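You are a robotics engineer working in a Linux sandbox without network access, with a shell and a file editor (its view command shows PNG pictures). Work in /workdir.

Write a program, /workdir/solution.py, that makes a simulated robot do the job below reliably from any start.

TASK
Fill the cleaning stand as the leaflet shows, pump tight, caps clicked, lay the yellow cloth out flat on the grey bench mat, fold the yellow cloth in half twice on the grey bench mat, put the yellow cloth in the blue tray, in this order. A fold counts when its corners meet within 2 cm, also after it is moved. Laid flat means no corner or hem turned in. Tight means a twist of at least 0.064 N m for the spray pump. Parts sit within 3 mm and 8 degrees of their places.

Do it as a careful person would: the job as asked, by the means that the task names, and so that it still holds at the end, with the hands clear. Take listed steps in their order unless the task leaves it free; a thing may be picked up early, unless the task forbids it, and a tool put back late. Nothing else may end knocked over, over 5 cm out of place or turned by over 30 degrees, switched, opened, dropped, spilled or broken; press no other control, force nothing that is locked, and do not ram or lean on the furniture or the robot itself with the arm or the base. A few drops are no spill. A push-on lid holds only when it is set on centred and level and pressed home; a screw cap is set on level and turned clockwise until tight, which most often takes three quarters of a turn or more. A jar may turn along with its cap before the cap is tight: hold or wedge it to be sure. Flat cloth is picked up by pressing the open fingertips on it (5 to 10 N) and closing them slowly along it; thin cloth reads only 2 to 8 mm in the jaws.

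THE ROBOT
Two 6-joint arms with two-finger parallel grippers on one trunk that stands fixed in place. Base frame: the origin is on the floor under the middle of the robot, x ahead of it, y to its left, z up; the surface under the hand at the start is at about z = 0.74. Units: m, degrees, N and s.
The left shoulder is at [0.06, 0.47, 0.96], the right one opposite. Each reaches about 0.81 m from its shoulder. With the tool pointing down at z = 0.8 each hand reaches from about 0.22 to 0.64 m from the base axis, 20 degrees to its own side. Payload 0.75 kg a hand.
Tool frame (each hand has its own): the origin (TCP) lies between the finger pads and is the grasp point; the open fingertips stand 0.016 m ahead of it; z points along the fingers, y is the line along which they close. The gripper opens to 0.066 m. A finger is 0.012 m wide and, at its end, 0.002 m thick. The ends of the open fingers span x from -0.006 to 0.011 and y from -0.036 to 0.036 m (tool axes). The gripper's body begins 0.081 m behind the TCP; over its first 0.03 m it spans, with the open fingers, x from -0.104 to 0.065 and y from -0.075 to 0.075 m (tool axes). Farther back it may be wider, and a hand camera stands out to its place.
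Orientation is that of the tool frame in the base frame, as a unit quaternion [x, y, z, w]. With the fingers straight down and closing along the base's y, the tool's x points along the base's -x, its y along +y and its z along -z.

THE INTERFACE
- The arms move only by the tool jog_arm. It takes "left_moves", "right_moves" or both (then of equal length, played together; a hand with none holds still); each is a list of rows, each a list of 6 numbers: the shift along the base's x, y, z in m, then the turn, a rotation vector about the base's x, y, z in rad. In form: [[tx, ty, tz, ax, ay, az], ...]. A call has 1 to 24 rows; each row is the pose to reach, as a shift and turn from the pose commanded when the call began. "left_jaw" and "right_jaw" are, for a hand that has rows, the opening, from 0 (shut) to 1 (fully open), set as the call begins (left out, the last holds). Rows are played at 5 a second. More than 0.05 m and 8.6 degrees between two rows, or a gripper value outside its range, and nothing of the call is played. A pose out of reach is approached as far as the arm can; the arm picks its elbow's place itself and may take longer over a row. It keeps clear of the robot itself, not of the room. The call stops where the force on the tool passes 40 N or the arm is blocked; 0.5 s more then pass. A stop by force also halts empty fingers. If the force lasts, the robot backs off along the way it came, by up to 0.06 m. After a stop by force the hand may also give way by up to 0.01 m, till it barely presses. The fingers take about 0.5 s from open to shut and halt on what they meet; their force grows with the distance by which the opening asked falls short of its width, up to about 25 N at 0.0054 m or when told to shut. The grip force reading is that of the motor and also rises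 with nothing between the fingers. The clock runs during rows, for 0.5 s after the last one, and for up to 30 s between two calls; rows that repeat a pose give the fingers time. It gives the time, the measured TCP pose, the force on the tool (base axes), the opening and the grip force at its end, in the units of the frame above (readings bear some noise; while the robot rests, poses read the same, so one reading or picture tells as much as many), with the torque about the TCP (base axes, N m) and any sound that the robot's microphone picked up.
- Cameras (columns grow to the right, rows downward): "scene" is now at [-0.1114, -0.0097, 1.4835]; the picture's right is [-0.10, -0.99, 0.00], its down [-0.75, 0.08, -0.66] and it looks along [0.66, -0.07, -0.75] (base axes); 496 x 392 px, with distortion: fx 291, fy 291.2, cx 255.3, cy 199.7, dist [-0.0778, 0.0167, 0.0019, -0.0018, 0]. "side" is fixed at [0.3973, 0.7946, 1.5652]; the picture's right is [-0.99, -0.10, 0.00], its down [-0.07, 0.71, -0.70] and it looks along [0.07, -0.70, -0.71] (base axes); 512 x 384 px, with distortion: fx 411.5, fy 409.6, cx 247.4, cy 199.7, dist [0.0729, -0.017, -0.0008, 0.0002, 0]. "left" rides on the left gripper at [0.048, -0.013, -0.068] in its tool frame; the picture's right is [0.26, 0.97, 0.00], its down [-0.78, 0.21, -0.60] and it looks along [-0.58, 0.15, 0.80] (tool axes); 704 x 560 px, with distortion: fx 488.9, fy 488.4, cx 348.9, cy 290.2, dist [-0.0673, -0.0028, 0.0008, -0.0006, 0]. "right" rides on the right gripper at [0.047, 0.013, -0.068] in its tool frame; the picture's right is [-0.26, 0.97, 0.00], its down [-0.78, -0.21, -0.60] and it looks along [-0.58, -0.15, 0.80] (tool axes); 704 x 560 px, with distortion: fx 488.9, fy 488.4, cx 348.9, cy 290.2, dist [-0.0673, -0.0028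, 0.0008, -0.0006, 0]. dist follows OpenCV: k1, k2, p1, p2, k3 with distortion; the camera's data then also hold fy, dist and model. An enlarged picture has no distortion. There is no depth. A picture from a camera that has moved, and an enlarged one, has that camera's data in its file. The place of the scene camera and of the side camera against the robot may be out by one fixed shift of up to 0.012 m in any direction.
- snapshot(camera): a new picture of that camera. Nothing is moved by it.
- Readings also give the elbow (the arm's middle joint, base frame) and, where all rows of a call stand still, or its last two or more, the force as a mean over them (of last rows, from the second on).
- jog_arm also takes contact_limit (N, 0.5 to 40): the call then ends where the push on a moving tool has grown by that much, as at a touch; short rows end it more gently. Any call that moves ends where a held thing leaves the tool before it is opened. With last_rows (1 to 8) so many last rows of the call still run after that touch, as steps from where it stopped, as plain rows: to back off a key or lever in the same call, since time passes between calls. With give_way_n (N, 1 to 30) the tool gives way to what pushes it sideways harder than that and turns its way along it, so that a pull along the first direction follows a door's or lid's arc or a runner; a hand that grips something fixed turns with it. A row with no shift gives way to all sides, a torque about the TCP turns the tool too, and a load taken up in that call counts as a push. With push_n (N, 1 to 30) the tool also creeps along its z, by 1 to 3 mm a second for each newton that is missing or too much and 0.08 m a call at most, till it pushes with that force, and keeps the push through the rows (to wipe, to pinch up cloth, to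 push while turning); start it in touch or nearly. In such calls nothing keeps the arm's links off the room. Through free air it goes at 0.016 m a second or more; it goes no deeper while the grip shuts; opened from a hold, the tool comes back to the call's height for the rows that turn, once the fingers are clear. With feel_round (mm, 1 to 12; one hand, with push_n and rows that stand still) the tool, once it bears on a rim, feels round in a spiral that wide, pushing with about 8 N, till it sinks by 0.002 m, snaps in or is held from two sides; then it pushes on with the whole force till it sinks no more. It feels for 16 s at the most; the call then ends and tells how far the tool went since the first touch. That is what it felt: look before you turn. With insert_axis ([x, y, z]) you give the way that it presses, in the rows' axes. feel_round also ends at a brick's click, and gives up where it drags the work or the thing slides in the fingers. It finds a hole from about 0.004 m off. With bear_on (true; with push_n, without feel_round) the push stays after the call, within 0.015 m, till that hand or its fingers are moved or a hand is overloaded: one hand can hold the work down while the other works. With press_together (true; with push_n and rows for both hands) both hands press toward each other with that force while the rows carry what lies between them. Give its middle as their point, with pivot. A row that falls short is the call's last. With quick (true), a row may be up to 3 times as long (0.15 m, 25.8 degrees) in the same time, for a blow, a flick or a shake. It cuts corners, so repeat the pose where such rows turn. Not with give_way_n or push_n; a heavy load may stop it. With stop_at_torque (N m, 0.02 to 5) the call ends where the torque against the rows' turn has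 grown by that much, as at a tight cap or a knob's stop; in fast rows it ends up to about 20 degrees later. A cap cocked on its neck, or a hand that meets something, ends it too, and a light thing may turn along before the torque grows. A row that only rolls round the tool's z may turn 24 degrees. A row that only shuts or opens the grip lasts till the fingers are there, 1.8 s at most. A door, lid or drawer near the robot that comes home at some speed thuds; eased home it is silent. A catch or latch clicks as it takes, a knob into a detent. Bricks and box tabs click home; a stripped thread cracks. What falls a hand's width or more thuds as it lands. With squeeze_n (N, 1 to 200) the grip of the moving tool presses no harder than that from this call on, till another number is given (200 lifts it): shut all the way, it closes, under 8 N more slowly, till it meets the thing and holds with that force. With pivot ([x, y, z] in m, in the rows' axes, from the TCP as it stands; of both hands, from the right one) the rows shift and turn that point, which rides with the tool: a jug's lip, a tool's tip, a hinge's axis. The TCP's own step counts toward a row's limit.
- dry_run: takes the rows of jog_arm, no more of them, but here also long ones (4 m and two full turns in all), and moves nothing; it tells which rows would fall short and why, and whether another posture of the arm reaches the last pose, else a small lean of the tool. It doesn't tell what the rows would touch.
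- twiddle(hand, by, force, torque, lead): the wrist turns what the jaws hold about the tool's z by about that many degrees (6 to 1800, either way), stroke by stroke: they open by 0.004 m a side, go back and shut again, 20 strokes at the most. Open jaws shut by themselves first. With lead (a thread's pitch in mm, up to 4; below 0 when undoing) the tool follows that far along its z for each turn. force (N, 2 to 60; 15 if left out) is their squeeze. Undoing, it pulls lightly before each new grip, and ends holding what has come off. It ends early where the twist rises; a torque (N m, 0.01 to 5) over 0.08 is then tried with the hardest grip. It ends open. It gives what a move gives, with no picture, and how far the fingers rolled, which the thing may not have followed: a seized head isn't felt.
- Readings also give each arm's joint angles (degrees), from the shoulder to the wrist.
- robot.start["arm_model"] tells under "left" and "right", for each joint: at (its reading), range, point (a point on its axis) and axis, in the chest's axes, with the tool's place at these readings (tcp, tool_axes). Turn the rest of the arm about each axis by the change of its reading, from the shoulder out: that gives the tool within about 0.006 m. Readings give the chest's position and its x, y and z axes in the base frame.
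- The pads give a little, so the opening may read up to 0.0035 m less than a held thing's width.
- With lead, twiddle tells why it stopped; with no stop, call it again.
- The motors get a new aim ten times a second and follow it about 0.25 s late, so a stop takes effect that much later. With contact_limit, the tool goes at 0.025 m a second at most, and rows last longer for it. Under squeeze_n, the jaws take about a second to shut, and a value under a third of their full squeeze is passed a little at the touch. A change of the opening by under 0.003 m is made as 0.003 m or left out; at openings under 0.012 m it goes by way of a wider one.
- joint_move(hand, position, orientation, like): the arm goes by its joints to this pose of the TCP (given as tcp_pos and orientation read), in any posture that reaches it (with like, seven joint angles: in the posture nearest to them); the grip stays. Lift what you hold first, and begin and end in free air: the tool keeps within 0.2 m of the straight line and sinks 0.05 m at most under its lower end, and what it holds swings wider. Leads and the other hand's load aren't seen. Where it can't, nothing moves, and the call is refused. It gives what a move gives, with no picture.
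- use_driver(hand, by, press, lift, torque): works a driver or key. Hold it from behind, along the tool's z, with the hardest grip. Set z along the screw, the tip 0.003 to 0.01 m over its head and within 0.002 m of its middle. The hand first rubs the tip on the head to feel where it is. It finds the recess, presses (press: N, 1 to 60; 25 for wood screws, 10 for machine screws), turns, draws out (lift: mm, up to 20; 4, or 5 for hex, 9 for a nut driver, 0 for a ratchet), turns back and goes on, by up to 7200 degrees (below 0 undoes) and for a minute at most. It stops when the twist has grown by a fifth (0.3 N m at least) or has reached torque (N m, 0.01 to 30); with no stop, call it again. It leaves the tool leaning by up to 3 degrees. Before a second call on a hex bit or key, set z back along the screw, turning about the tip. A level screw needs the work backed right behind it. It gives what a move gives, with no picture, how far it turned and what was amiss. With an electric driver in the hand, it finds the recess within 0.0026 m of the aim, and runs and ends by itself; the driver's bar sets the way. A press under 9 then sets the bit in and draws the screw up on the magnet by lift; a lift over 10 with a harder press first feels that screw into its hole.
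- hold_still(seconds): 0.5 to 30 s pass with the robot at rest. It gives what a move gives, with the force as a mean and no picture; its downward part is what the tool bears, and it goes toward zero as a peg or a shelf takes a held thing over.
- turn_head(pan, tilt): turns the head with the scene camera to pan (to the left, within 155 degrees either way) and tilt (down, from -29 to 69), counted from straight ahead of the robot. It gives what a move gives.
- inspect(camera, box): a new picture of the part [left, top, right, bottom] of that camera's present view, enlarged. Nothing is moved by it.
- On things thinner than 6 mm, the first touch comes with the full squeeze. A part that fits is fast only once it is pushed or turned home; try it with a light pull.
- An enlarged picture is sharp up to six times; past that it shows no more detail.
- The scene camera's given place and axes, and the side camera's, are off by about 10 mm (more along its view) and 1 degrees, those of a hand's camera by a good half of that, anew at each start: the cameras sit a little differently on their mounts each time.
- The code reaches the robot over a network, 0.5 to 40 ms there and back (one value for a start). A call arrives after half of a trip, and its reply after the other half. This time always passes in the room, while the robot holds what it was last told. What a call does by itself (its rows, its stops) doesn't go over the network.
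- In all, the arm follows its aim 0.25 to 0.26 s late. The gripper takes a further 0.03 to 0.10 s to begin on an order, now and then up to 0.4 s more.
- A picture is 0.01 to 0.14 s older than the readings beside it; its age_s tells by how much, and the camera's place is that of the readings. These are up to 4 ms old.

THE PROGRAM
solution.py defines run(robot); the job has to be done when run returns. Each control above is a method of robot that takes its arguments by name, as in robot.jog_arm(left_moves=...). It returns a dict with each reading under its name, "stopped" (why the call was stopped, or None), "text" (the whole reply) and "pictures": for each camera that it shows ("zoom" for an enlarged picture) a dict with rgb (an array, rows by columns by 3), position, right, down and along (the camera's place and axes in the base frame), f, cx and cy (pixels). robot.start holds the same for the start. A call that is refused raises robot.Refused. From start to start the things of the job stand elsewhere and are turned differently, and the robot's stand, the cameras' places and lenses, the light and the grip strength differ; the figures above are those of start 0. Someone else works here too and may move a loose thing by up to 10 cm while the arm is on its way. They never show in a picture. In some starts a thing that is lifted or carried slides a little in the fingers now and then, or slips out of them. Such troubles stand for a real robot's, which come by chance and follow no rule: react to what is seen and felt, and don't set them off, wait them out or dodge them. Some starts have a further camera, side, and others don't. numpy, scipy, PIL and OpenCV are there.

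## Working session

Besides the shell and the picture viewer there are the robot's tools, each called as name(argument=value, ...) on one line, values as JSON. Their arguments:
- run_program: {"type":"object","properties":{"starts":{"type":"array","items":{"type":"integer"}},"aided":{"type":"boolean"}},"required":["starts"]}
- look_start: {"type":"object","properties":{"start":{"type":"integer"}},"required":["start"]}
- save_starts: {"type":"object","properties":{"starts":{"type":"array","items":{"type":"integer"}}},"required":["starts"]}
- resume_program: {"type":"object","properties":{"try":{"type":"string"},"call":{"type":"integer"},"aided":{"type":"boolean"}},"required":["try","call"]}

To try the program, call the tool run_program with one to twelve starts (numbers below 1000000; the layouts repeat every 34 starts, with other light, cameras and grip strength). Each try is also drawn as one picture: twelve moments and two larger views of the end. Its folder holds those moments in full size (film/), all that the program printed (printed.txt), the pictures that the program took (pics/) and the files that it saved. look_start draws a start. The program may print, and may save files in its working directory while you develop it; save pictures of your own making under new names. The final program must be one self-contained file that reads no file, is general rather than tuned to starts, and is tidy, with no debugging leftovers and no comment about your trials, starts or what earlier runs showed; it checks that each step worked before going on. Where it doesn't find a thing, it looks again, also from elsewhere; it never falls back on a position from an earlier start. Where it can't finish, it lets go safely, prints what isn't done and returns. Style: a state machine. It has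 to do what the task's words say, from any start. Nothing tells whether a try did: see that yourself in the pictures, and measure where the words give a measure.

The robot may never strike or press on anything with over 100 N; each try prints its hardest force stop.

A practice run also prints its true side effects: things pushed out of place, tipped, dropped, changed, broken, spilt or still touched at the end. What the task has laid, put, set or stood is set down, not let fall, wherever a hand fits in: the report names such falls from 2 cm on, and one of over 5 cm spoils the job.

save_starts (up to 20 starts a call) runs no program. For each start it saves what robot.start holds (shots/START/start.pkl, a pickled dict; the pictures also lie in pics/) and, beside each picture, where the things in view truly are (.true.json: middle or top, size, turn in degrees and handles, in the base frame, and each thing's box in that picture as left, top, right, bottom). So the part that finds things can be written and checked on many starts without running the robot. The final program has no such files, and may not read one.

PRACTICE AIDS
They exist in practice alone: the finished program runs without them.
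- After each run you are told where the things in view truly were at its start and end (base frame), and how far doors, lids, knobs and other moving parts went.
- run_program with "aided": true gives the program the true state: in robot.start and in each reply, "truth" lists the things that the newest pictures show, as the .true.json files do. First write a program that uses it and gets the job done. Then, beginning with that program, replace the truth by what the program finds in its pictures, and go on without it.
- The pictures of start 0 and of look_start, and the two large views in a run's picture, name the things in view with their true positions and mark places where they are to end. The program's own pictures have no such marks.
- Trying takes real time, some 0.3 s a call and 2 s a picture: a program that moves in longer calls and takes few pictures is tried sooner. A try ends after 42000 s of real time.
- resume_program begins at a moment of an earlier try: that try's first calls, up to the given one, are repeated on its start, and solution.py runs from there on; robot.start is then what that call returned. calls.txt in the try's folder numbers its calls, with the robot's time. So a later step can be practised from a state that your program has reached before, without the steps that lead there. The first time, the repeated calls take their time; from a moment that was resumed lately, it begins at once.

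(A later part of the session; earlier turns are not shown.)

```bash
cd /workdir; cat parts/p00_base.py parts/p40_arm.py
```

```text
"""Fill the cleaning stand, then flatten, fold and put away the yellow cloth.

The program calibrates both arms and the cameras against each other, finds every thing by
fitting its shape to the pictures, and works through the job as a state machine in which
each state checks its own result. Lengths are in metres, angles in radians.
"""
import itertools
from collections import Counter
from contextlib import suppress

import cv2
import numpy as np
from scipy import ndimage
from scipy.optimize import least_squares
from scipy.spatial import cKDTree
from scipy.spatial.transform import Rotation

MM = 1e-3
DEG = np.pi / 180
UP = np.array([0.0, 0.0, 1.0])
TABLE = 0.74
HANDS = ("left", "right")


class Trouble(Exception):
    """A step did not work out; the state machine looks again and retries it."""


def note(*words):
    """Report progress."""
    print(*words)


def probe(*words):
    pass


# ---------------------------------------------------------------- geometry

def unit(v):
    v = np.asarray(v, float)
    return v / np.maximum(np.linalg.norm(v, axis=-1, keepdims=True), 1e-12)


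def length(v):
    return np.linalg.norm(v, axis=-1)


def wrap(angle):
    return (angle + np.pi) % (2 * np.pi) - np.pi


def heading(angle):
    return np.array([np.cos(angle), np.sin(angle), 0.0])


def bearing(v):
    return np.arctan2(v[1], v[0])


def at_height(point, z):
    return np.array([point[0], point[1], z])


def rot_y(a):
    c, s = np.cos(a), np.sin(a)
    return np.array([[c, 0, s], [0, 1, 0], [-s, 0, c]])


def rot_z(a):
    c, s = np.cos(a), np.sin(a)
    return np.array([[c, -s, 0], [s, c, 0], [0, 0, 1]])


def turn(rotvec):
    return cv2.Rodrigues(np.asarray(rotvec, float))[0]


def rotvec_of(matrix):
    return Rotation.from_matrix(matrix).as_rotvec()


def turn_between(a, b):
    """The shortest rotation that takes direction a to direction b."""
    axis = np.cross(a, b)
    return turn(unit(axis) * np.arctan2(length(axis), np.dot(a, b)))


def angle_between(a, b):
    return np.arctan2(length(np.cross(a, b)), np.dot(a, b))


def across(axis):
    """Two unit vectors at right angles to the axis and to each other."""
    first = unit(np.cross(axis, UP if abs(axis[2]) < 0.9 else [1.0, 0.0, 0.0]))
    return first, np.cross(axis, first)


def frame_along(way):
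    return np.c_[(*across(unit(way)), unit(way))]


def tool_down(yaw, tilt=0.0):
    """Fingers down, leaning by tilt toward the heading yaw, along which the camera looks."""
    return rot_z(yaw) @ rot_y(-tilt) @ np.diag([-1.0, 1.0, -1.0])


class Pose:
    """A place p and the axes R, as columns."""

    def __init__(self, p, R):
        self.p = np.array(p, float)
        self.R = np.array(R, float)

    def __mul__(self, other):
        return Pose(self.p + self.R @ other.p, self.R @ other.R)

    def inverse(self):
        return Pose(-self.R.T @ self.p, self.R.T)

    def world(self, points):
        return np.asarray(points) @ self.R.T + self.p

    def local(self, points):
        return (np.asarray(points) - self.p) @ self.R

    def shifted(self, shift):
        return Pose(self.p + shift, self.R)

    def nudged(self, six):
        """Shifted and turned along its own axes."""
        return self * Pose(six[:3], turn(six[3:]))

    def offset_to(self, other):
        """The shift and the rotation vector that lead to the other pose, in base axes."""
        return np.r_[other.p - self.p, rotvec_of(other.R @ self.R.T)]

    def toward(self, other, share):
        step = self.offset_to(other) * share
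        return Pose(self.p + step[:3], turn(step[3:]) @ self.R)


# ---------------------------------------------------------------- pictures

class View:
    """A picture with the camera that took it: its lens, its pose, and the reading that this is based on."""

    def __init__(self, picture, camera, basis, pose):
        self.rgb, self.camera, self.basis, self.pose = picture["rgb"], camera, basis, pose
        self.postures = {}
        self.focal = np.array([picture["f"], picture.get("fy", picture["f"])], float)
        self.centre = np.array([picture["cx"], picture["cy"]], float)
        self.dist = np.array(picture.get("dist", np.zeros(5)), float)
        self.size = np.array(self.rgb.shape[1::-1])
        self.hidden = np.zeros(self.rgb.shape[:2], bool)
        self.cache = {}

    def project(self, points):
        local = self.pose.local(points)
        flat = local[..., :2] / np.maximum(local[..., 2:], 1e-5)
        if self.dist.any():
            k1, k2, p1, p2, k3 = self.dist
            near = np.clip(flat, -1.1, 1.1)
            x, y = near[..., 0], near[..., 1]
            r2 = x * x + y * y
            gain = r2 * (k1 + r2 * (k2 + r2 * k3))
            flat = flat + np.stack([x * gain + 2 * p1 * x * y + p2 * (r2 + 2 * x * x),
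                                    y * gain + 2 * p2 * x * y + p1 * (r2 + 2 * y * y)], -1)
        return flat * self.focal + self.centre

    def undistort(self, pixels):
        flat = (np.asarray(pixels, float) - self.centre) / self.focal
        if not self.dist.any() or not flat.size:
            return flat
        return cv2.undistortPointsIter(flat.reshape(-1, 1, 2), np.eye(3), self.dist, None, None,
                                       (3, 12, 1e-7)).reshape(flat.shape)

    def rays(self, pixels):
        flat = self.undistort(pixels)
        return unit(np.concatenate([flat, np.ones_like(flat[..., :1])], -1) @ self.pose.R.T)

    def on_level(self, pixels, z):
        """Where the rays through these pixels meet the height z."""
        rays = self.rays(pixels)
        return self.pose.p + rays * ((z - self.pose.p[2]) / np.minimum(rays[..., 2], -0.15))[..., None]

    def shows(self, pixels, margin=0):
        """Which pixels lie in the picture and are not hidden by the robot."""
        inside = ((pixels >= margin) & (pixels <= self.size - 1 - margin)).all(-1)
        return inside & ~self.pick(self.hidden, pixels)

    def pick(self, image, pixels):
        at = np.clip(np.rint(pixels), 0, self.size - 1).astype(int)
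        return image[at[..., 1], at[..., 0]]

    def pixel_size(self, point):
        return length(point - self.pose.p) / self.focal[0]


def sample(image, pixels):
    """The image's values at an array (rows, columns, 2) of places between pixels."""
    at = np.ascontiguousarray(pixels, np.float32)
    return cv2.remap(image, at, None, cv2.INTER_LINEAR, borderMode=cv2.BORDER_REPLICATE)


def given_pose(picture):
    u, _, v = np.linalg.svd(np.c_[picture["right"], picture["down"], picture["along"]])
    return Pose(picture["position"], u @ v)


# ---------------------------------------------------------------- moving the arms

ROW_SHIFT, ROW_TURN, MOST_ROWS = 0.048, 8.3 * DEG, 24
COMPLIANCE = np.array([0.25, 0.14, 0.13, 0.8, 0.8, 5.0]) * DEG  # of each joint, per N m


def straight(hand, start, end, step):
    """Poses on the straight way, turning the way round that the wrist can go."""
    move = start.offset_to(end)
    if length(move[3:]) > 1.5:
        halfway = forward(hand, (inverse(hand, start) + inverse(hand, end)) / 2).R
        move[3:] = min(move[3:], move[3:] - 2 * np.pi * unit(move[3:]),
                       key=lambda way: length(rotvec_of(turn(way / 2) @ start.R @ halfway.T)))
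    return [Pose(start.p + move[:3] * s, turn(move[3:] * s) @ start.R) for s in eased(move, step)]


def by_joints(hand, start, end, step):
    """Poses on the way on which all joints turn evenly."""
    first, last = inverse(hand, start), inverse(hand, end)
    move = np.r_[start.offset_to(end)[:3], (last - first)[3:] * 1.2]
    return [forward(hand, first + (last - first) * s) for s in eased(move, step)]


def eased(move, step):
    """The shares of a move that its rows reach; a fast move ends on a short row."""
    rows = max(length(move[:3]) / step, length(move[3:]) / (7.5 * DEG))
    count = max(1, int(np.ceil(rows)))
    shares = np.arange(1, count + 1) / count
    return np.r_[shares[:-1], 1 - 0.2 / count, 1] if rows > 0.5 and step > 0.015 else shares


def fits_rows(hand, aims):
    """Whether each step between these joint aims is short enough for a row."""
    poses = [forward(hand, aim) for aim in aims]
    steps = np.array([start.offset_to(end) for start, end in zip(poses, poses[1:])])
    return length(steps[:, :3]).max() < ROW_SHIFT and length(steps[:, 3:]).max() < ROW_TURN


class Arm:
    """One arm: where it truly is, and how far its soft, rubbing joints have to be led."""

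    def __init__(self, hand, calibration, reply):
        self.hand = hand
        self.calibration = calibration
        self.read(reply)
        self.aim = self.q.copy()
        self.lean = np.zeros(6)
        self.anchored = False

    def read(self, reply):
        self.q = read_joints(self.hand, reply)
        self.width = reply[self.hand + "_grip_width"]
        self.force = np.array(reply[self.hand + "_contact_force"])
        self.torque = np.array(reply[self.hand + "_wrist_torque"])

    @property
    def pose(self):
        return forward(self.hand, self.q + self.calibration.offsets(self.hand))

    def give(self, q):
        """How far each joint sags under its aim, and the half width of its friction band."""
        _, wrist, tool, axes = chain(self.hand, q)
        lever = (length((wrist - SHOULDER[self.hand])[:2]) + length((tool.p - SHOULDER[self.hand])[:2])) / 2
        hanging = -np.cross(axes[3:5], tool.p - wrist)[:, 2]
        sag = np.array([0, 3.0 * lever - 0.15, 0.4, 1.7 * hanging[0], 1.7 * hanging[1] - 0.05, 0])
        band = np.array([0.2, 0.45 + 1.6 * lever, 0.5, 0.35, 0.3, 0.3])
        return sag * DEG, band * DEG

    def aims_along(self, poses):
        """Joint aims that lead the true tool through the poses."""
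        aims, place = [], self.q.copy()
        for pose in poses:
            q = inverse(self.hand, pose) - self.calibration.offsets(self.hand)
            sag, band = self.give(q)
            moves = np.abs(q - place) > 0.25 * DEG
            self.lean = np.where(moves, np.sign(q - place), self.lean * [0.5, 1, 0.8, 0.5, 0.5, 0.5])
            place = np.where(moves, q, place)
            aims.append(q - sag + self.lean * band)
        return aims

    def pushing(self, force):
        """The change of the joints' aims that makes a blocked tool push with that force."""
        return COMPLIANCE * (force @ jacobian(self.hand, self.q)[:3])


class Cell:
    """The robot with both arms and its cameras."""

    def __init__(self, robot):
        self.robot = robot
        self.calibration = Calibration()
        self.arms = {hand: Arm(hand, self.calibration, robot.start) for hand in HANDS}
        self.lens = dict(robot.start["pictures"])
        self.heard = ""

    def call(self, control, **arguments):
        try:
            reply = getattr(self.robot, control)(**arguments)
        except self.robot.Refused as refusal:
            raise Trouble(f"{control} was refused: {refusal}") from refusal
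        for arm in self.arms.values():
            if arm.hand + "_tcp_pos" in reply:
                arm.read(reply)
        self.heard += reply["text"]
        return reply

    def anchor(self, hand, pose):
        """Go there by the joints, through free air; afterwards the commanded pose is known."""
        arm = self.arms[hand]
        aim = arm.aims_along([pose])[-1]
        commanded = forward(hand, aim)
        self.call("joint_move", hand=hand, position=commanded.p.tolist(), like=readings_of(hand, aim).tolist(),
                  orientation=Rotation.from_matrix(commanded.R).as_quat().tolist())
        arm.aim, arm.anchored = aim, True

    def play(self, aims, jaws=None, **options):
        """Send joint aims, a list for each hand, as rows; returns why the robot stopped, if it did."""
        rows = {hand: [self.arms[hand].aim] for hand in aims}
        for k in range(max(len(own) for own in aims.values())):
            for parts in itertools.count(1):
                legs = {hand: np.linspace(rows[hand][-1], own[min(k, len(own) - 1)], parts + 1) for hand, own in aims.items()}
                if all(fits_rows(hand, leg) for hand, leg in legs.items()):
                    break
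            for hand, leg in legs.items():
                rows[hand] += list(leg[1:])
        pending = {hand: own[1:] for hand, own in rows.items()}
        stopped = None
        while any(pending.values()) and not stopped:
            arguments = dict(options)
            for hand in aims:
                arm, batch = self.arms[hand], pending[hand][:MOST_ROWS]
                start = forward(hand, arm.aim)
                arguments[hand + "_moves"] = [start.offset_to(forward(hand, aim)).tolist() for aim in batch]
                if jaws and hand in jaws:
                    arguments[hand + "_jaw"] = float(np.clip(jaws[hand] / JAW_SPAN, 0, 1))
                arm.aim, pending[hand] = batch[-1], pending[hand][MOST_ROWS:]
            reply = self.call("jog_arm", **arguments)
            stopped = reply["stopped"] or ("a pose was out of reach" if "out of reach" in reply["text"] else None)
        if stopped:
            for hand in aims:
                self.lose_anchor(hand)
        return stopped

    def lose_anchor(self, hand):
        """The robot has changed the arm's aim by itself, to about the one that keeps the arm where it is."""
        arm = self.arms[hand]
        arm.aim, arm.anchored = arm.q - arm.give(arm.q)[0], False

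    def follow(self, paths, jaws=None, **options):
        """Lead the hands through lists of true poses."""
        stopped = self.play({hand: self.arms[hand].aims_along(path) for hand, path in paths.items()}, jaws, **options)
        if stopped:
            raise Trouble("the move was stopped: " + stopped)

    def move(self, hand, pose, step=0.04, jaw=None, **options):
        self.move_both({hand: pose}, step, None if jaw is None else {hand: jaw}, **options)

    def move_both(self, poses, step=0.04, jaws=None, **options):
        self.follow({hand: straight(hand, self.arms[hand].pose, pose, step) for hand, pose in poses.items()}, jaws, **options)

    def grip(self, jaws, rows=1, **options):
        """Stand still while the fingers go to these openings."""
        self.play({hand: [self.arms[hand].aim] * rows for hand in jaws}, jaws, **options)

    def view(self, camera, around=None, margin=0.0):
        """A new picture, or the part of it around some points, enlarged, with a margin in metres."""
        if around is None:
            picture = self.lens[camera] = self.call("snapshot", camera=camera)["pictures"][camera]
        else:
            whole, points = self.placed(camera, self.lens[camera]), np.reshape(around, (-1, 3))
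            pixels = whole.project(points)
            half = np.ptp(pixels, axis=0) / 2 + margin / whole.pixel_size(points.mean(0))
            half = whole.size * np.clip((half / whole.size).max(), 1 / 12, 0.5)
            middle = np.clip((pixels.min(0) + pixels.max(0)) / 2, half, whole.size - half)
            box = np.rint(np.r_[middle - half, middle + half]).astype(int).tolist()
            picture = self.call("inspect", camera=camera, box=box)["pictures"]["zoom"]
        view = self.placed(camera, picture)
        view.postures = {hand: (arm.q, arm.width) for hand, arm in self.arms.items()}
        self.hide_arms(view)
        return view

    def placed(self, camera, picture):
        basis = given_pose(picture) if camera == "scene" else self.arms[camera].q
        return View(picture, camera, basis, self.calibration.camera_pose(camera, basis))

    def hide_arms(self, view):
        pieces = []
        for hand, (q, width) in view.postures.items():
            pieces += arm_pieces(hand, q + self.calibration.offsets(hand), width)[:6 if hand == view.camera else None]
        hide_pieces(view, pieces)


def looking_at(hand, place, yaw, target):
    """The tool pose at this place whose camera has the target between and above the fingers."""
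    pose = Pose(place, tool_down(yaw))
    for _ in range(3):
        camera = pose * CAMERA_MOUNT[hand]
        pose.R = turn_between(camera.R @ unit([0, -0.08, 1]), unit(target - camera.p)) @ pose.R
    return pose
```

```bash
cd /workdir; cat parts/p80_outline.py; sed -n 1,300p parts/p85_cloth.py
```

```text
# ---------------------------------------------------------------- seeing the cloth

CLOTH_SIDE, LAYER = 0.30, 0.004
OUTLINE_STEP = 0.002


def cloth_mask(view):
    """The pixels of the largest yellow patch."""
    redness, blueness, bright = np.moveaxis(tones(view), -1, 0)
    yellow = (blueness < -0.4) & (redness > -0.15) & (redness < 0.1 - 0.22 * blueness) & (bright > -1.8)
    yellow = cv2.morphologyEx(yellow.astype(np.uint8), cv2.MORPH_OPEN, np.ones((3, 3)))
    count, labels, stats, _ = cv2.connectedComponentsWithStats(yellow)
    if count < 2 or stats[1:, cv2.CC_STAT_AREA].max() < 300:
        raise Trouble("the cloth is not in sight")
    return ndimage.binary_fill_holes(labels == 1 + stats[1:, cv2.CC_STAT_AREA].argmax())


class Corner:
    """A corner of the cloth's outline: where it is, the ways along its two edges, and how like a sewn corner it is."""

    def __init__(self, points, shown, index):
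        self.index, self.place = index, points[index]
        near, far = (points.take(index + np.array([steps, -steps]), 0, mode="wrap") for steps in (5, 22))
        self.edges = unit(far - near)
        self.inward = unit(self.edges.sum(0))
        tip_angle, angle = angle_between(*(near - self.place)), angle_between(*(far - self.place))
        self.quality = ramp(tip_angle, 140 * DEG, 100 * DEG) * ramp(angle, 135 * DEG, 100 * DEG)
        self.sharpness = ramp(angle, 80 * DEG, 50 * DEG)
        self.quality *= shown.take(index + np.arange(-10, 11), mode="wrap").all()


class Outline:
    """The cloth's outline, anticlockwise, as one picture shows it if the cloth lies so many layers high."""

    def __init__(self, view, layers=1):
        self.view, self.mask = view, cloth_mask(view)
        contours = cv2.findContours(self.mask.astype(np.uint8), cv2.RETR_EXTERNAL, cv2.CHAIN_APPROX_NONE)[0]
        pixels = ndimage.gaussian_filter1d(max(contours, key=len)[:, 0].astype(float), 1.2, 0, mode="wrap")
        points = view.on_level(pixels, TABLE + layers * LAYER)
        area = np.cross(points, np.roll(points, -1, 0))[:, 2].sum() / 2
        points, self.area = points[::int(np.sign(area))], abs(area)
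        run = np.r_[0, np.cumsum(length(np.diff(points, axis=0)))]
        self.points = np.array([np.interp(np.arange(0, run[-1], OUTLINE_STEP), run, axis) for axis in points.T]).T
        self.shown = view.shows(view.project(self.points), 3)
        self.middle = (self.points.min(0) + self.points.max(0)) / 2
        bend = sum(self.bends(steps) for steps in (4, 8, 14)) / 3
        peaks = np.flatnonzero((bend == ndimage.maximum_filter1d(bend, 25, mode="wrap")) & (bend > 35 * DEG))
        self.corners = [Corner(self.points, self.shown, index) for index in peaks]

    def bends(self, steps):
        """How far the outline turns left at each point, taken over so many steps either way."""
        before, after = self.points - np.roll(self.points, steps, 0), np.roll(self.points, -steps, 0) - self.points
        return np.arctan2(np.cross(before, after)[:, 2], (before * after).sum(1))

    def run_between(self, first, second):
        """The length of the outline from one corner on to the other."""
        return (second.index - first.index) % len(self.points) * OUTLINE_STEP

    def quad(self):
        """The four outermost points: near left, near right, far right, far left."""
        skew = cv2.minAreaRect(self.points[:, :2].astype(np.float32))[2]
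        skew = ((skew + 45) % 90 - 45) * DEG
        return np.array([self.points[(self.points @ heading(skew + way * DEG)).argmax()] for way in (135, 225, 315, 45)])

    def height_on_ray(self, eye, point):
        """Where the ray from another eye to a point of the table first meets this picture's cloth, from below; or None."""
        ray = point + np.outer(np.arange(0, 0.07, 0.002), (eye - point) / (eye - point)[2])
        pixels = self.view.project(ray)
        meets = self.view.pick(self.mask, pixels) & self.view.shows(pixels)
        return ray[meets.argmax()] if meets.any() else None


def corner_near(outlines, place, inward, reach, least_quality=0.15):
    """Where the outlines have a corner that opens that way, within reach of the place; or None."""
    found = [corner.place for outline in outlines for corner in outline.corners
             if corner.quality > least_quality and length(corner.place - place) < reach and corner.inward @ inward > 0.8]
    return np.mean(found, 0) if found else None


def sides_of(quad):
    """The lengths of the near, right, far and left side."""
    return length(np.roll(quad, -1, 0) - quad)


def area_of(quad):
    return length(np.cross(quad[2] - quad[0], quad[3] - quad[1])) / 2


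# ---------------------------------------------------------------- holding the cloth

TIP = Pose(FINGERTIP, np.eye(3))
PEEK = Pose([0.028, 0, -0.09], np.eye(3))
# How far a hand with the cloth in it may lean outward from its shoulder and sideways, the least first.
LEANS = sorted(itertools.product(np.arange(-24, 77, 4) * DEG, np.arange(-32, 33, 8) * DEG),
               key=lambda lean: np.hypot(lean[0], 1.5 * lean[1]))
SIDE = {"left": 1, "right": -1}
AHEAD, LEFT = np.eye(3)[:2]
LEAST_GAP, GOOD_GAP = 0.036, 0.06  # between the two arms


def cheapest(planner, options):
    """The plan, without its cost, for the best of the options; the planner raises Trouble where it finds none."""
    plans = []
    for option in options:
        with suppress(Trouble):
            plans.append(planner(*option))
    if not plans:
        raise Trouble("the cloth is out of reach")
    return min(plans, key=lambda plan: plan[0])[1:]


def gap_between(points, others):
    return min(cKDTree(points).query(others, distance_upper_bound=GOOD_GAP)[0].min(), GOOD_GAP)


def patch(corner, first, second):
    """Points all over the parallelogram that two sides span from a corner."""
    shares = np.linspace(0, 1, 16)
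    return (corner + shares[:, None, None] * first + shares[:, None] * second).reshape(-1, 3)


class Pinch:
    """A hold on a hem: one fingertip starts just outside it, the other one a bite inside."""

    def __init__(self, hem, inward, bite, layers=1):
        self.inward, self.bite, self.layers, self.opening = inward, bite, layers, bite + 0.008
        self.spot = at_height(hem + inward * (bite - self.opening / 2), TABLE)
        self.tool, self.yaw, self.pinned = None, 0.0, None
        self.flap, self.beside = bite, 0.0

    def tool_at(self, yaw, tilt):
        """The tool with its open fingertips on the table, the outer one lower by the cloth's thickness."""
        R = tool_down(yaw, tilt)
        R = turn(np.cross(self.closing(R), UP) * (self.layers * LAYER - 0.001) / self.opening) @ R
        return Pose(at_height(self.spot - R @ FINGERTIP, TABLE + fingertip_drop(R, self.opening)), R)

    def closing(self, R):
        """The way from the outer finger to the inner one."""
        return R[:, 1] * np.sign(R[:, 1] @ self.inward)

    def shift(self, shift):
        self.spot, self.tool = self.spot + at_height(shift, 0), self.tool.shifted(at_height(shift, 0))


class Holder(Mover):
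    """Takes hold of the cloth, carries it and lets it go."""

    def __init__(self, bench):
        super().__init__(bench)
        self.holding = []

    def look(self, layers=1):
        """The cloth's whole outline, with the hands out of the way."""
        self.park()
        rough = Outline(self.cell.view("scene"))
        view = self.cell.view("scene", rough.points, 0.04)
        self.bench.mark_cloth([view])
        return Outline(view, layers)

    def tip(self, hand):
        return self.cell.arms[hand].pose * TIP

    def arms_gap(self, poses, width):
        """How far the arms keep from each other, truly or as the robot reckons it from its readings."""
        if len(poses) < 2:
            return np.inf
        read = {hand: forward(hand, inverse(hand, poses[hand]) - self.cell.calibration.offsets(hand)) for hand in HANDS}
        return min(gap_between(*(arm_skin(hand, both[hand], width) for hand in HANDS)) for both in (poses, read))

    def ways_to(self, hand, pinch, most_skew, end):
        """Costs, yaws and tool poses for a pinch, the plainest first; end is a place and a turn for the wrist to get to."""
        ways = [(abs(tilt) + abs(skew) * 45 / max(most_skew, 45), bearing(pinch.inward) + (skew + flip) * DEG, tilt * DEG)
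                for skew in range(-most_skew, most_skew + 1, 15) for flip in (-90, 90) for tilt in range(-30, 46, 5)]
        for cost, yaw, tilt in sorted(ways):
            tool = pinch.tool_at(yaw, tilt)
            if all(within_reach(hand, pose, 20 * DEG) for pose in (tool, tool * PEEK)):
                first = inverse(hand, tool)[5]
                last = inverse(hand, Pose(end[0], tool_down(yaw + end[1])))[5] if end else first
                if not end or abs(last) < 150 * DEG and abs(last - first) < np.pi:
                    room = self.bench.arm_room(hand, tool, pinch.opening, ["cloth"])
                    if room > 0.001 and self.bench.arm_room(hand, tool * PEEK, JAW_SPAN, ["cloth"]) > 0.008:
                        yield cost + posture_cost(hand, tool) + abs(last) / DEG / 10 + 15 * (room < 0.005), yaw, tool

    def plan_pinches(self, pinches, most_skew, ends=None):
        """Give the pinches the best tool poses that go together; returns what they cost."""
        ways = [[(*way, arm_skin(hand, way[2], pinch.opening)) for way in itertools.islice(
            self.ways_to(hand, pinch, most_skew, ends and ends[hand]), 8 if len(pinches) == 1 else 60)]
            for hand, pinch in pinches.items()]
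        best = np.inf, None
        for choice in sorted(itertools.product(*ways), key=lambda choice: sum(way[0] for way in choice)):
            cost = sum(way[0] for way in choice)
            if cost < best[0] and (len(choice) == 1 or gap_between(choice[0][3], choice[1][3]) > LEAST_GAP):
                gap = min(self.arms_gap({hand: way[2] * back for hand, way in zip(pinches, choice)}, width)
                          for back, width in ((UNTURNED, 0.045), (PEEK, JAW_SPAN)))
                cost += 1.5 * max(GOOD_GAP - gap, 0) / MM
                best = (cost, choice) if gap > LEAST_GAP and cost < best[0] else best
        if not best[1]:
            raise Trouble("the cloth is out of reach")
        for pinch, way in zip(pinches.values(), best[1]):
            pinch.yaw, pinch.tool = way[1:3]
        return best[0]

    def held_at(self, hand, tip, R):
        """The tool with its fingertips there that leans least from R, within reach and clear of the things."""
        outward = unit(at_height(tip - SHOULDER[hand], 0))
        for out, aside in LEANS:
            pose = Pose(tip, turn(np.cross(outward, UP) * out + outward * aside) @ R) * TIP.inverse()
            roll, pitch = inverse(hand, pose)[3:5]
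            if (within_reach(hand, pose, 22 * DEG) and abs(roll) < 70 * DEG and 23 * DEG < pitch < 116 * DEG
                    and self.bench.arm_room(hand, pose, 0.025, ["cloth"]) > 0.003):
                return pose
        raise Trouble(f"the {hand} hand cannot hold the cloth where it has to")

    def shifted_hold(self, hand, shift):
        """The tool with its fingertips shifted from where they are, or as near to that as the arm gets."""
        tip = self.tip(hand).shifted(shift)
        try:
            return self.held_at(hand, tip.p, tip.R)
        except Trouble:
            return pulled_in(hand, tip * TIP.inverse())

    def posed(self, pinches, tips, turning=0.0, upright=True):
        """Tool poses that have the pinched spots at these places, turned by that much; two hands lean apart."""
        middle = np.mean(list(tips.values()), 0)
        for apart in (12, 24, 36) if upright else (0, 8, 16):
            poses = {hand: self.held_at(hand, tips[hand], turn(np.cross(unit(middle - tips[hand]), UP) * apart * DEG)
                                        @ rot_z(turning) @ (tool_down(pinch.yaw) if upright else pinch.tool.R))
                     for hand, pinch in pinches.items()}
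            if self.arms_gap(poses, 0.02) > LEAST_GAP:
                return poses
        raise Trouble("the hands would come too near each other")

    def sweep(self, waypoints, step=0.03):
        """Lead the fingertips straight from one set of tool poses to the next, and check that they keep the cloth."""
        if not waypoints:
            return
        arms = self.cell.arms
        paths = {hand: [arms[hand].pose] for hand in waypoints[0]}
        for poses in waypoints:
            legs = {hand: (path[-1] * TIP, poses[hand] * TIP) for hand, path in paths.items()}
            shares = max((eased(start.offset_to(end), step) for start, end in legs.values()), key=len)
            for hand, (start, end) in legs.items():
                paths[hand] += [start.toward(end, share) * TIP.inverse() for share in shares]
        self.cell.follow({hand: path[1:] for hand, path in paths.items()})
        note("  swept", [(hand, (arms[hand].pose.p - path[-1].p) * 1e3, arms[hand].width) for hand, path in paths.items()])
        if any(arms[hand].width < 0.0008 for hand in self.holding):
            raise Trouble("the cloth has slipped out of the fingers")

    def peek(self, pinches):
        """Go above the pinches with open fingers; returns the outline that each hand's camera sees."""
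        self.park(set(HANDS) - set(pinches))
        self.travel({hand: pinch.tool * PEEK for hand, pinch in pinches.items()}, JAW_SPAN)
        return {hand: Outline(self.cell.view(hand), pinch.layers) for hand, pinch in pinches.items()}

    def take(self, pinches):
        """Press the open fingertips on the cloth, close them along it and lift it a little."""
        cell, arms = self.cell, self.cell.arms
        above = {z: {hand: pinch.tool.shifted(UP * z * MM) for hand, pinch in pinches.items()} for z in (70, 35, 20, 1)}
        cell.move_both(above[70], 0.03, {hand: pinch.opening for hand, pinch in pinches.items()}, squeeze_n=200)
        self.sweep([above[20]], 0.02)
        self.sweep([above[1]], 0.008)
        self.press_down(pinches)
        for hand, pinch in pinches.items():
            pinch.pinned = self.tip(hand).p + pinch.closing(arms[hand].pose.R) * arms[hand].width / 2
        self.holding = list(pinches)
        self.close_slowly(pinches)
        note("  pinched", [(hand, (arms[hand].pose.p - pinches[hand].tool.p) * 1e3, arms[hand].width) for hand in pinches])
        self.sweep([above[35]], 0.015)
        for hand in pinches:
            if not arms[hand].anchored:
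                cell.anchor(hand, arms[hand].pose.shifted(UP * 0.015))
        probe("taken")

    def press_down(self, pinches):
        """Push harder, a few newtons at a time, till the fingertips are down and sink no more."""
        arms, pressing = self.cell.arms, list(pinches)
        for _ in range(4):
            before = {hand: arms[hand].pose.p[2] for hand in pressing}
            self.cell.play({hand: [arms[hand].aim + arms[hand].pushing(-UP * 4)] for hand in pressing})
            note("  press", [(hand, (arms[hand].pose.p - pinches[hand].tool.p) * 1e3, arms[hand].force) for hand in pressing])
            pressing = [hand for hand in pressing if arms[hand].force[2] < 12
                        and not before[hand] - 0.0015 < arms[hand].pose.p[2] < pinches[hand].tool.p[2] + 0.002]
            if not pressing:
                break

    def close_slowly(self, pinches):
        for share in (0.65, 0.3, 0):
            self.cell.grip({hand: pinch.opening * share for hand, pinch in pinches.items()}, 1 if share else 2)

    def let_go(self, outward=np.zeros(3)):
        """Open the fingers, stroke the held hem that way, and lift them off."""
        hands = self.holding
        self.cell.grip({hand: self.cell.arms[hand].width + 0.018 for hand in hands}, 2, squeeze_n=200)
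        self.holding = []
        self.sweep([{hand: self.shifted_hold(hand, outward + UP * rise) for hand in hands} for rise in (0.008, 0.07)], 0.02)

    def put_down(self):
        """Lower whatever is held of the cloth, and let go of it."""
        hands, self.holding = [hand for hand in self.holding if self.cell.arms[hand].width > 0.0008], []
        if hands:
            self.sweep([{hand: self.shifted_hold(hand, UP * (TABLE + 0.03 - self.tip(hand).p[2])) for hand in hands}])
            self.holding = hands
            self.let_go()


# ---------------------------------------------------------------- spreading the cloth

BITE, BESIDE = 0.035, 0.016
HANGING = CLOTH_SIDE - BITE
# The way of a single held corner, from the work place: high enough for the cloth to hang free, then down to its near left.
TRAIL = np.array([[0.15, 0, 0.42], [0.24, -0.12, 0.4], [0.18, -0.05, 0.27], [0.035, 0.125, 0.014]])


def turning_to_square(left, right):
    """How far two corners have to be turned to lie side by side."""
    return wrap(np.pi / 2 - bearing(left.place - right.place))


def laying_line(start, end, hanging):
    """Distances along the table and heights through which a hanging cloth is laid down taut, with a drag at first."""
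    slack = max(start - end - hanging - 0.02, 0)
    return [(start, hanging + 0.002), (start - 0.028, hanging - 0.01), (start - slack - 0.06, hanging - 0.04),
            (end + 0.06, 0.06), (end, 0.014)]


class Spreader(Holder):
    """Gets the cloth flat by hanging it from two corners, or by drawing one corner out."""

    def __init__(self, bench):
        super().__init__(bench)
        self.chance = np.random.default_rng(0)
        self.area_when_hung = 0.0

    def near_edge(self):
        """How near to the robot the cloth may lie on the mat."""
        return max(self.bench.mat_point(0.008, 0)[0], PLATFORM_EDGE[0] + 0.085)

    def crowding(self, points):
        """How much the things crowd a cloth that covers these points."""
        return sum(max(0, 1 - thing.distance(points + UP * 0.01).min() / 0.04) ** 2 for thing in self.bench.others())

    def work_place(self):
        """The middle of the near hem, for a cloth that lies clear of the things and near to both hands."""
        square = patch(-LEFT * CLOTH_SIDE / 2, AHEAD * CLOTH_SIDE, LEFT * CLOTH_SIDE)
        near, tray = self.near_edge(), self.bench.things["tray"].pose.p
        places = [np.array([near + x, tray[1] + y, TABLE]) for x in (0, 0.01) for y in np.arange(0.24, 0.42, 0.005)]
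        return min(places, key=lambda place: self.crowding(square + place) + abs(place[1]) - place[0])

    def choices(self, outline, place, stuck):
        """The corners and pairs of corners by which to take the cloth, each with its worth."""
        def trust(corner):
            return 0.1 + 0.9 * corner.quality

        options = []
        for corner in outline.corners:
            pull = at_height(place + LEFT * 0.13 - corner.place, 0)
            gain = ramp(length(pull), 0.03, 0.1) * (1 - 0.5 * unit(pull) @ corner.inward) / 1.5
            options.append((trust(corner) * (1 + corner.sharpness if stuck else 0.25 * gain + 0.02), (corner,)))
        for pair in itertools.permutations(outline.corners, 2):
            if 0.12 < length(pair[0].place - pair[1].place) < 0.33:
                run = min(outline.run_between(*pair), outline.run_between(*pair[::-1]))
                ease = 1 - 0.15 * abs(turning_to_square(*pair)) - (pair[0].place[0] + pair[1].place[0]) / 2 + place[0]
                options.append((trust(pair[0]) * trust(pair[1]) * ease * (0.1 + np.exp(-((run - CLOTH_SIDE) / 0.07) ** 2)), pair))
        return options

    def open_up(self, outline, boldness):
        """Do the likeliest thing to get the cloth flat; with more boldness, unlikelier things get their turn.

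        A cloth that is still small after it has hung from two corners, and no larger than before, is stuck in itself.
        """
        stuck, self.area_when_hung = outline.area < min(1.08 * self.area_when_hung, 0.62 * CLOTH_SIDE ** 2), 0.0
        place = self.work_place()
        options = [(worth * np.exp(boldness * self.chance.normal()), corners)
                   for worth, corners in self.choices(outline, place, stuck)]
        for worth, corners in sorted(options, key=lambda option: -option[0]):
            try:
                pinches, waypoints = (self.plan_hang(place, *corners) if len(corners) == 2 else
                                      cheapest(self.plan_drag, [(hand, place, *corners, stuck) for hand in HANDS]))
            except Trouble:
                continue
            note("  ACTION", worth, [(c.place[:2], c.quality) for c in corners], "stuck", stuck)
            for (hand, near), corner in zip(self.peek(pinches).items(), corners):
                tip = corner.place + corner.inward * 0.006
                seen = near.height_on_ray(outline.view.pose.p, tip)
                if seen is None:
                    raise Trouble("the cloth is not where it was")
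                pinches[hand].shift(seen - tip)
            self.take(pinches)
```

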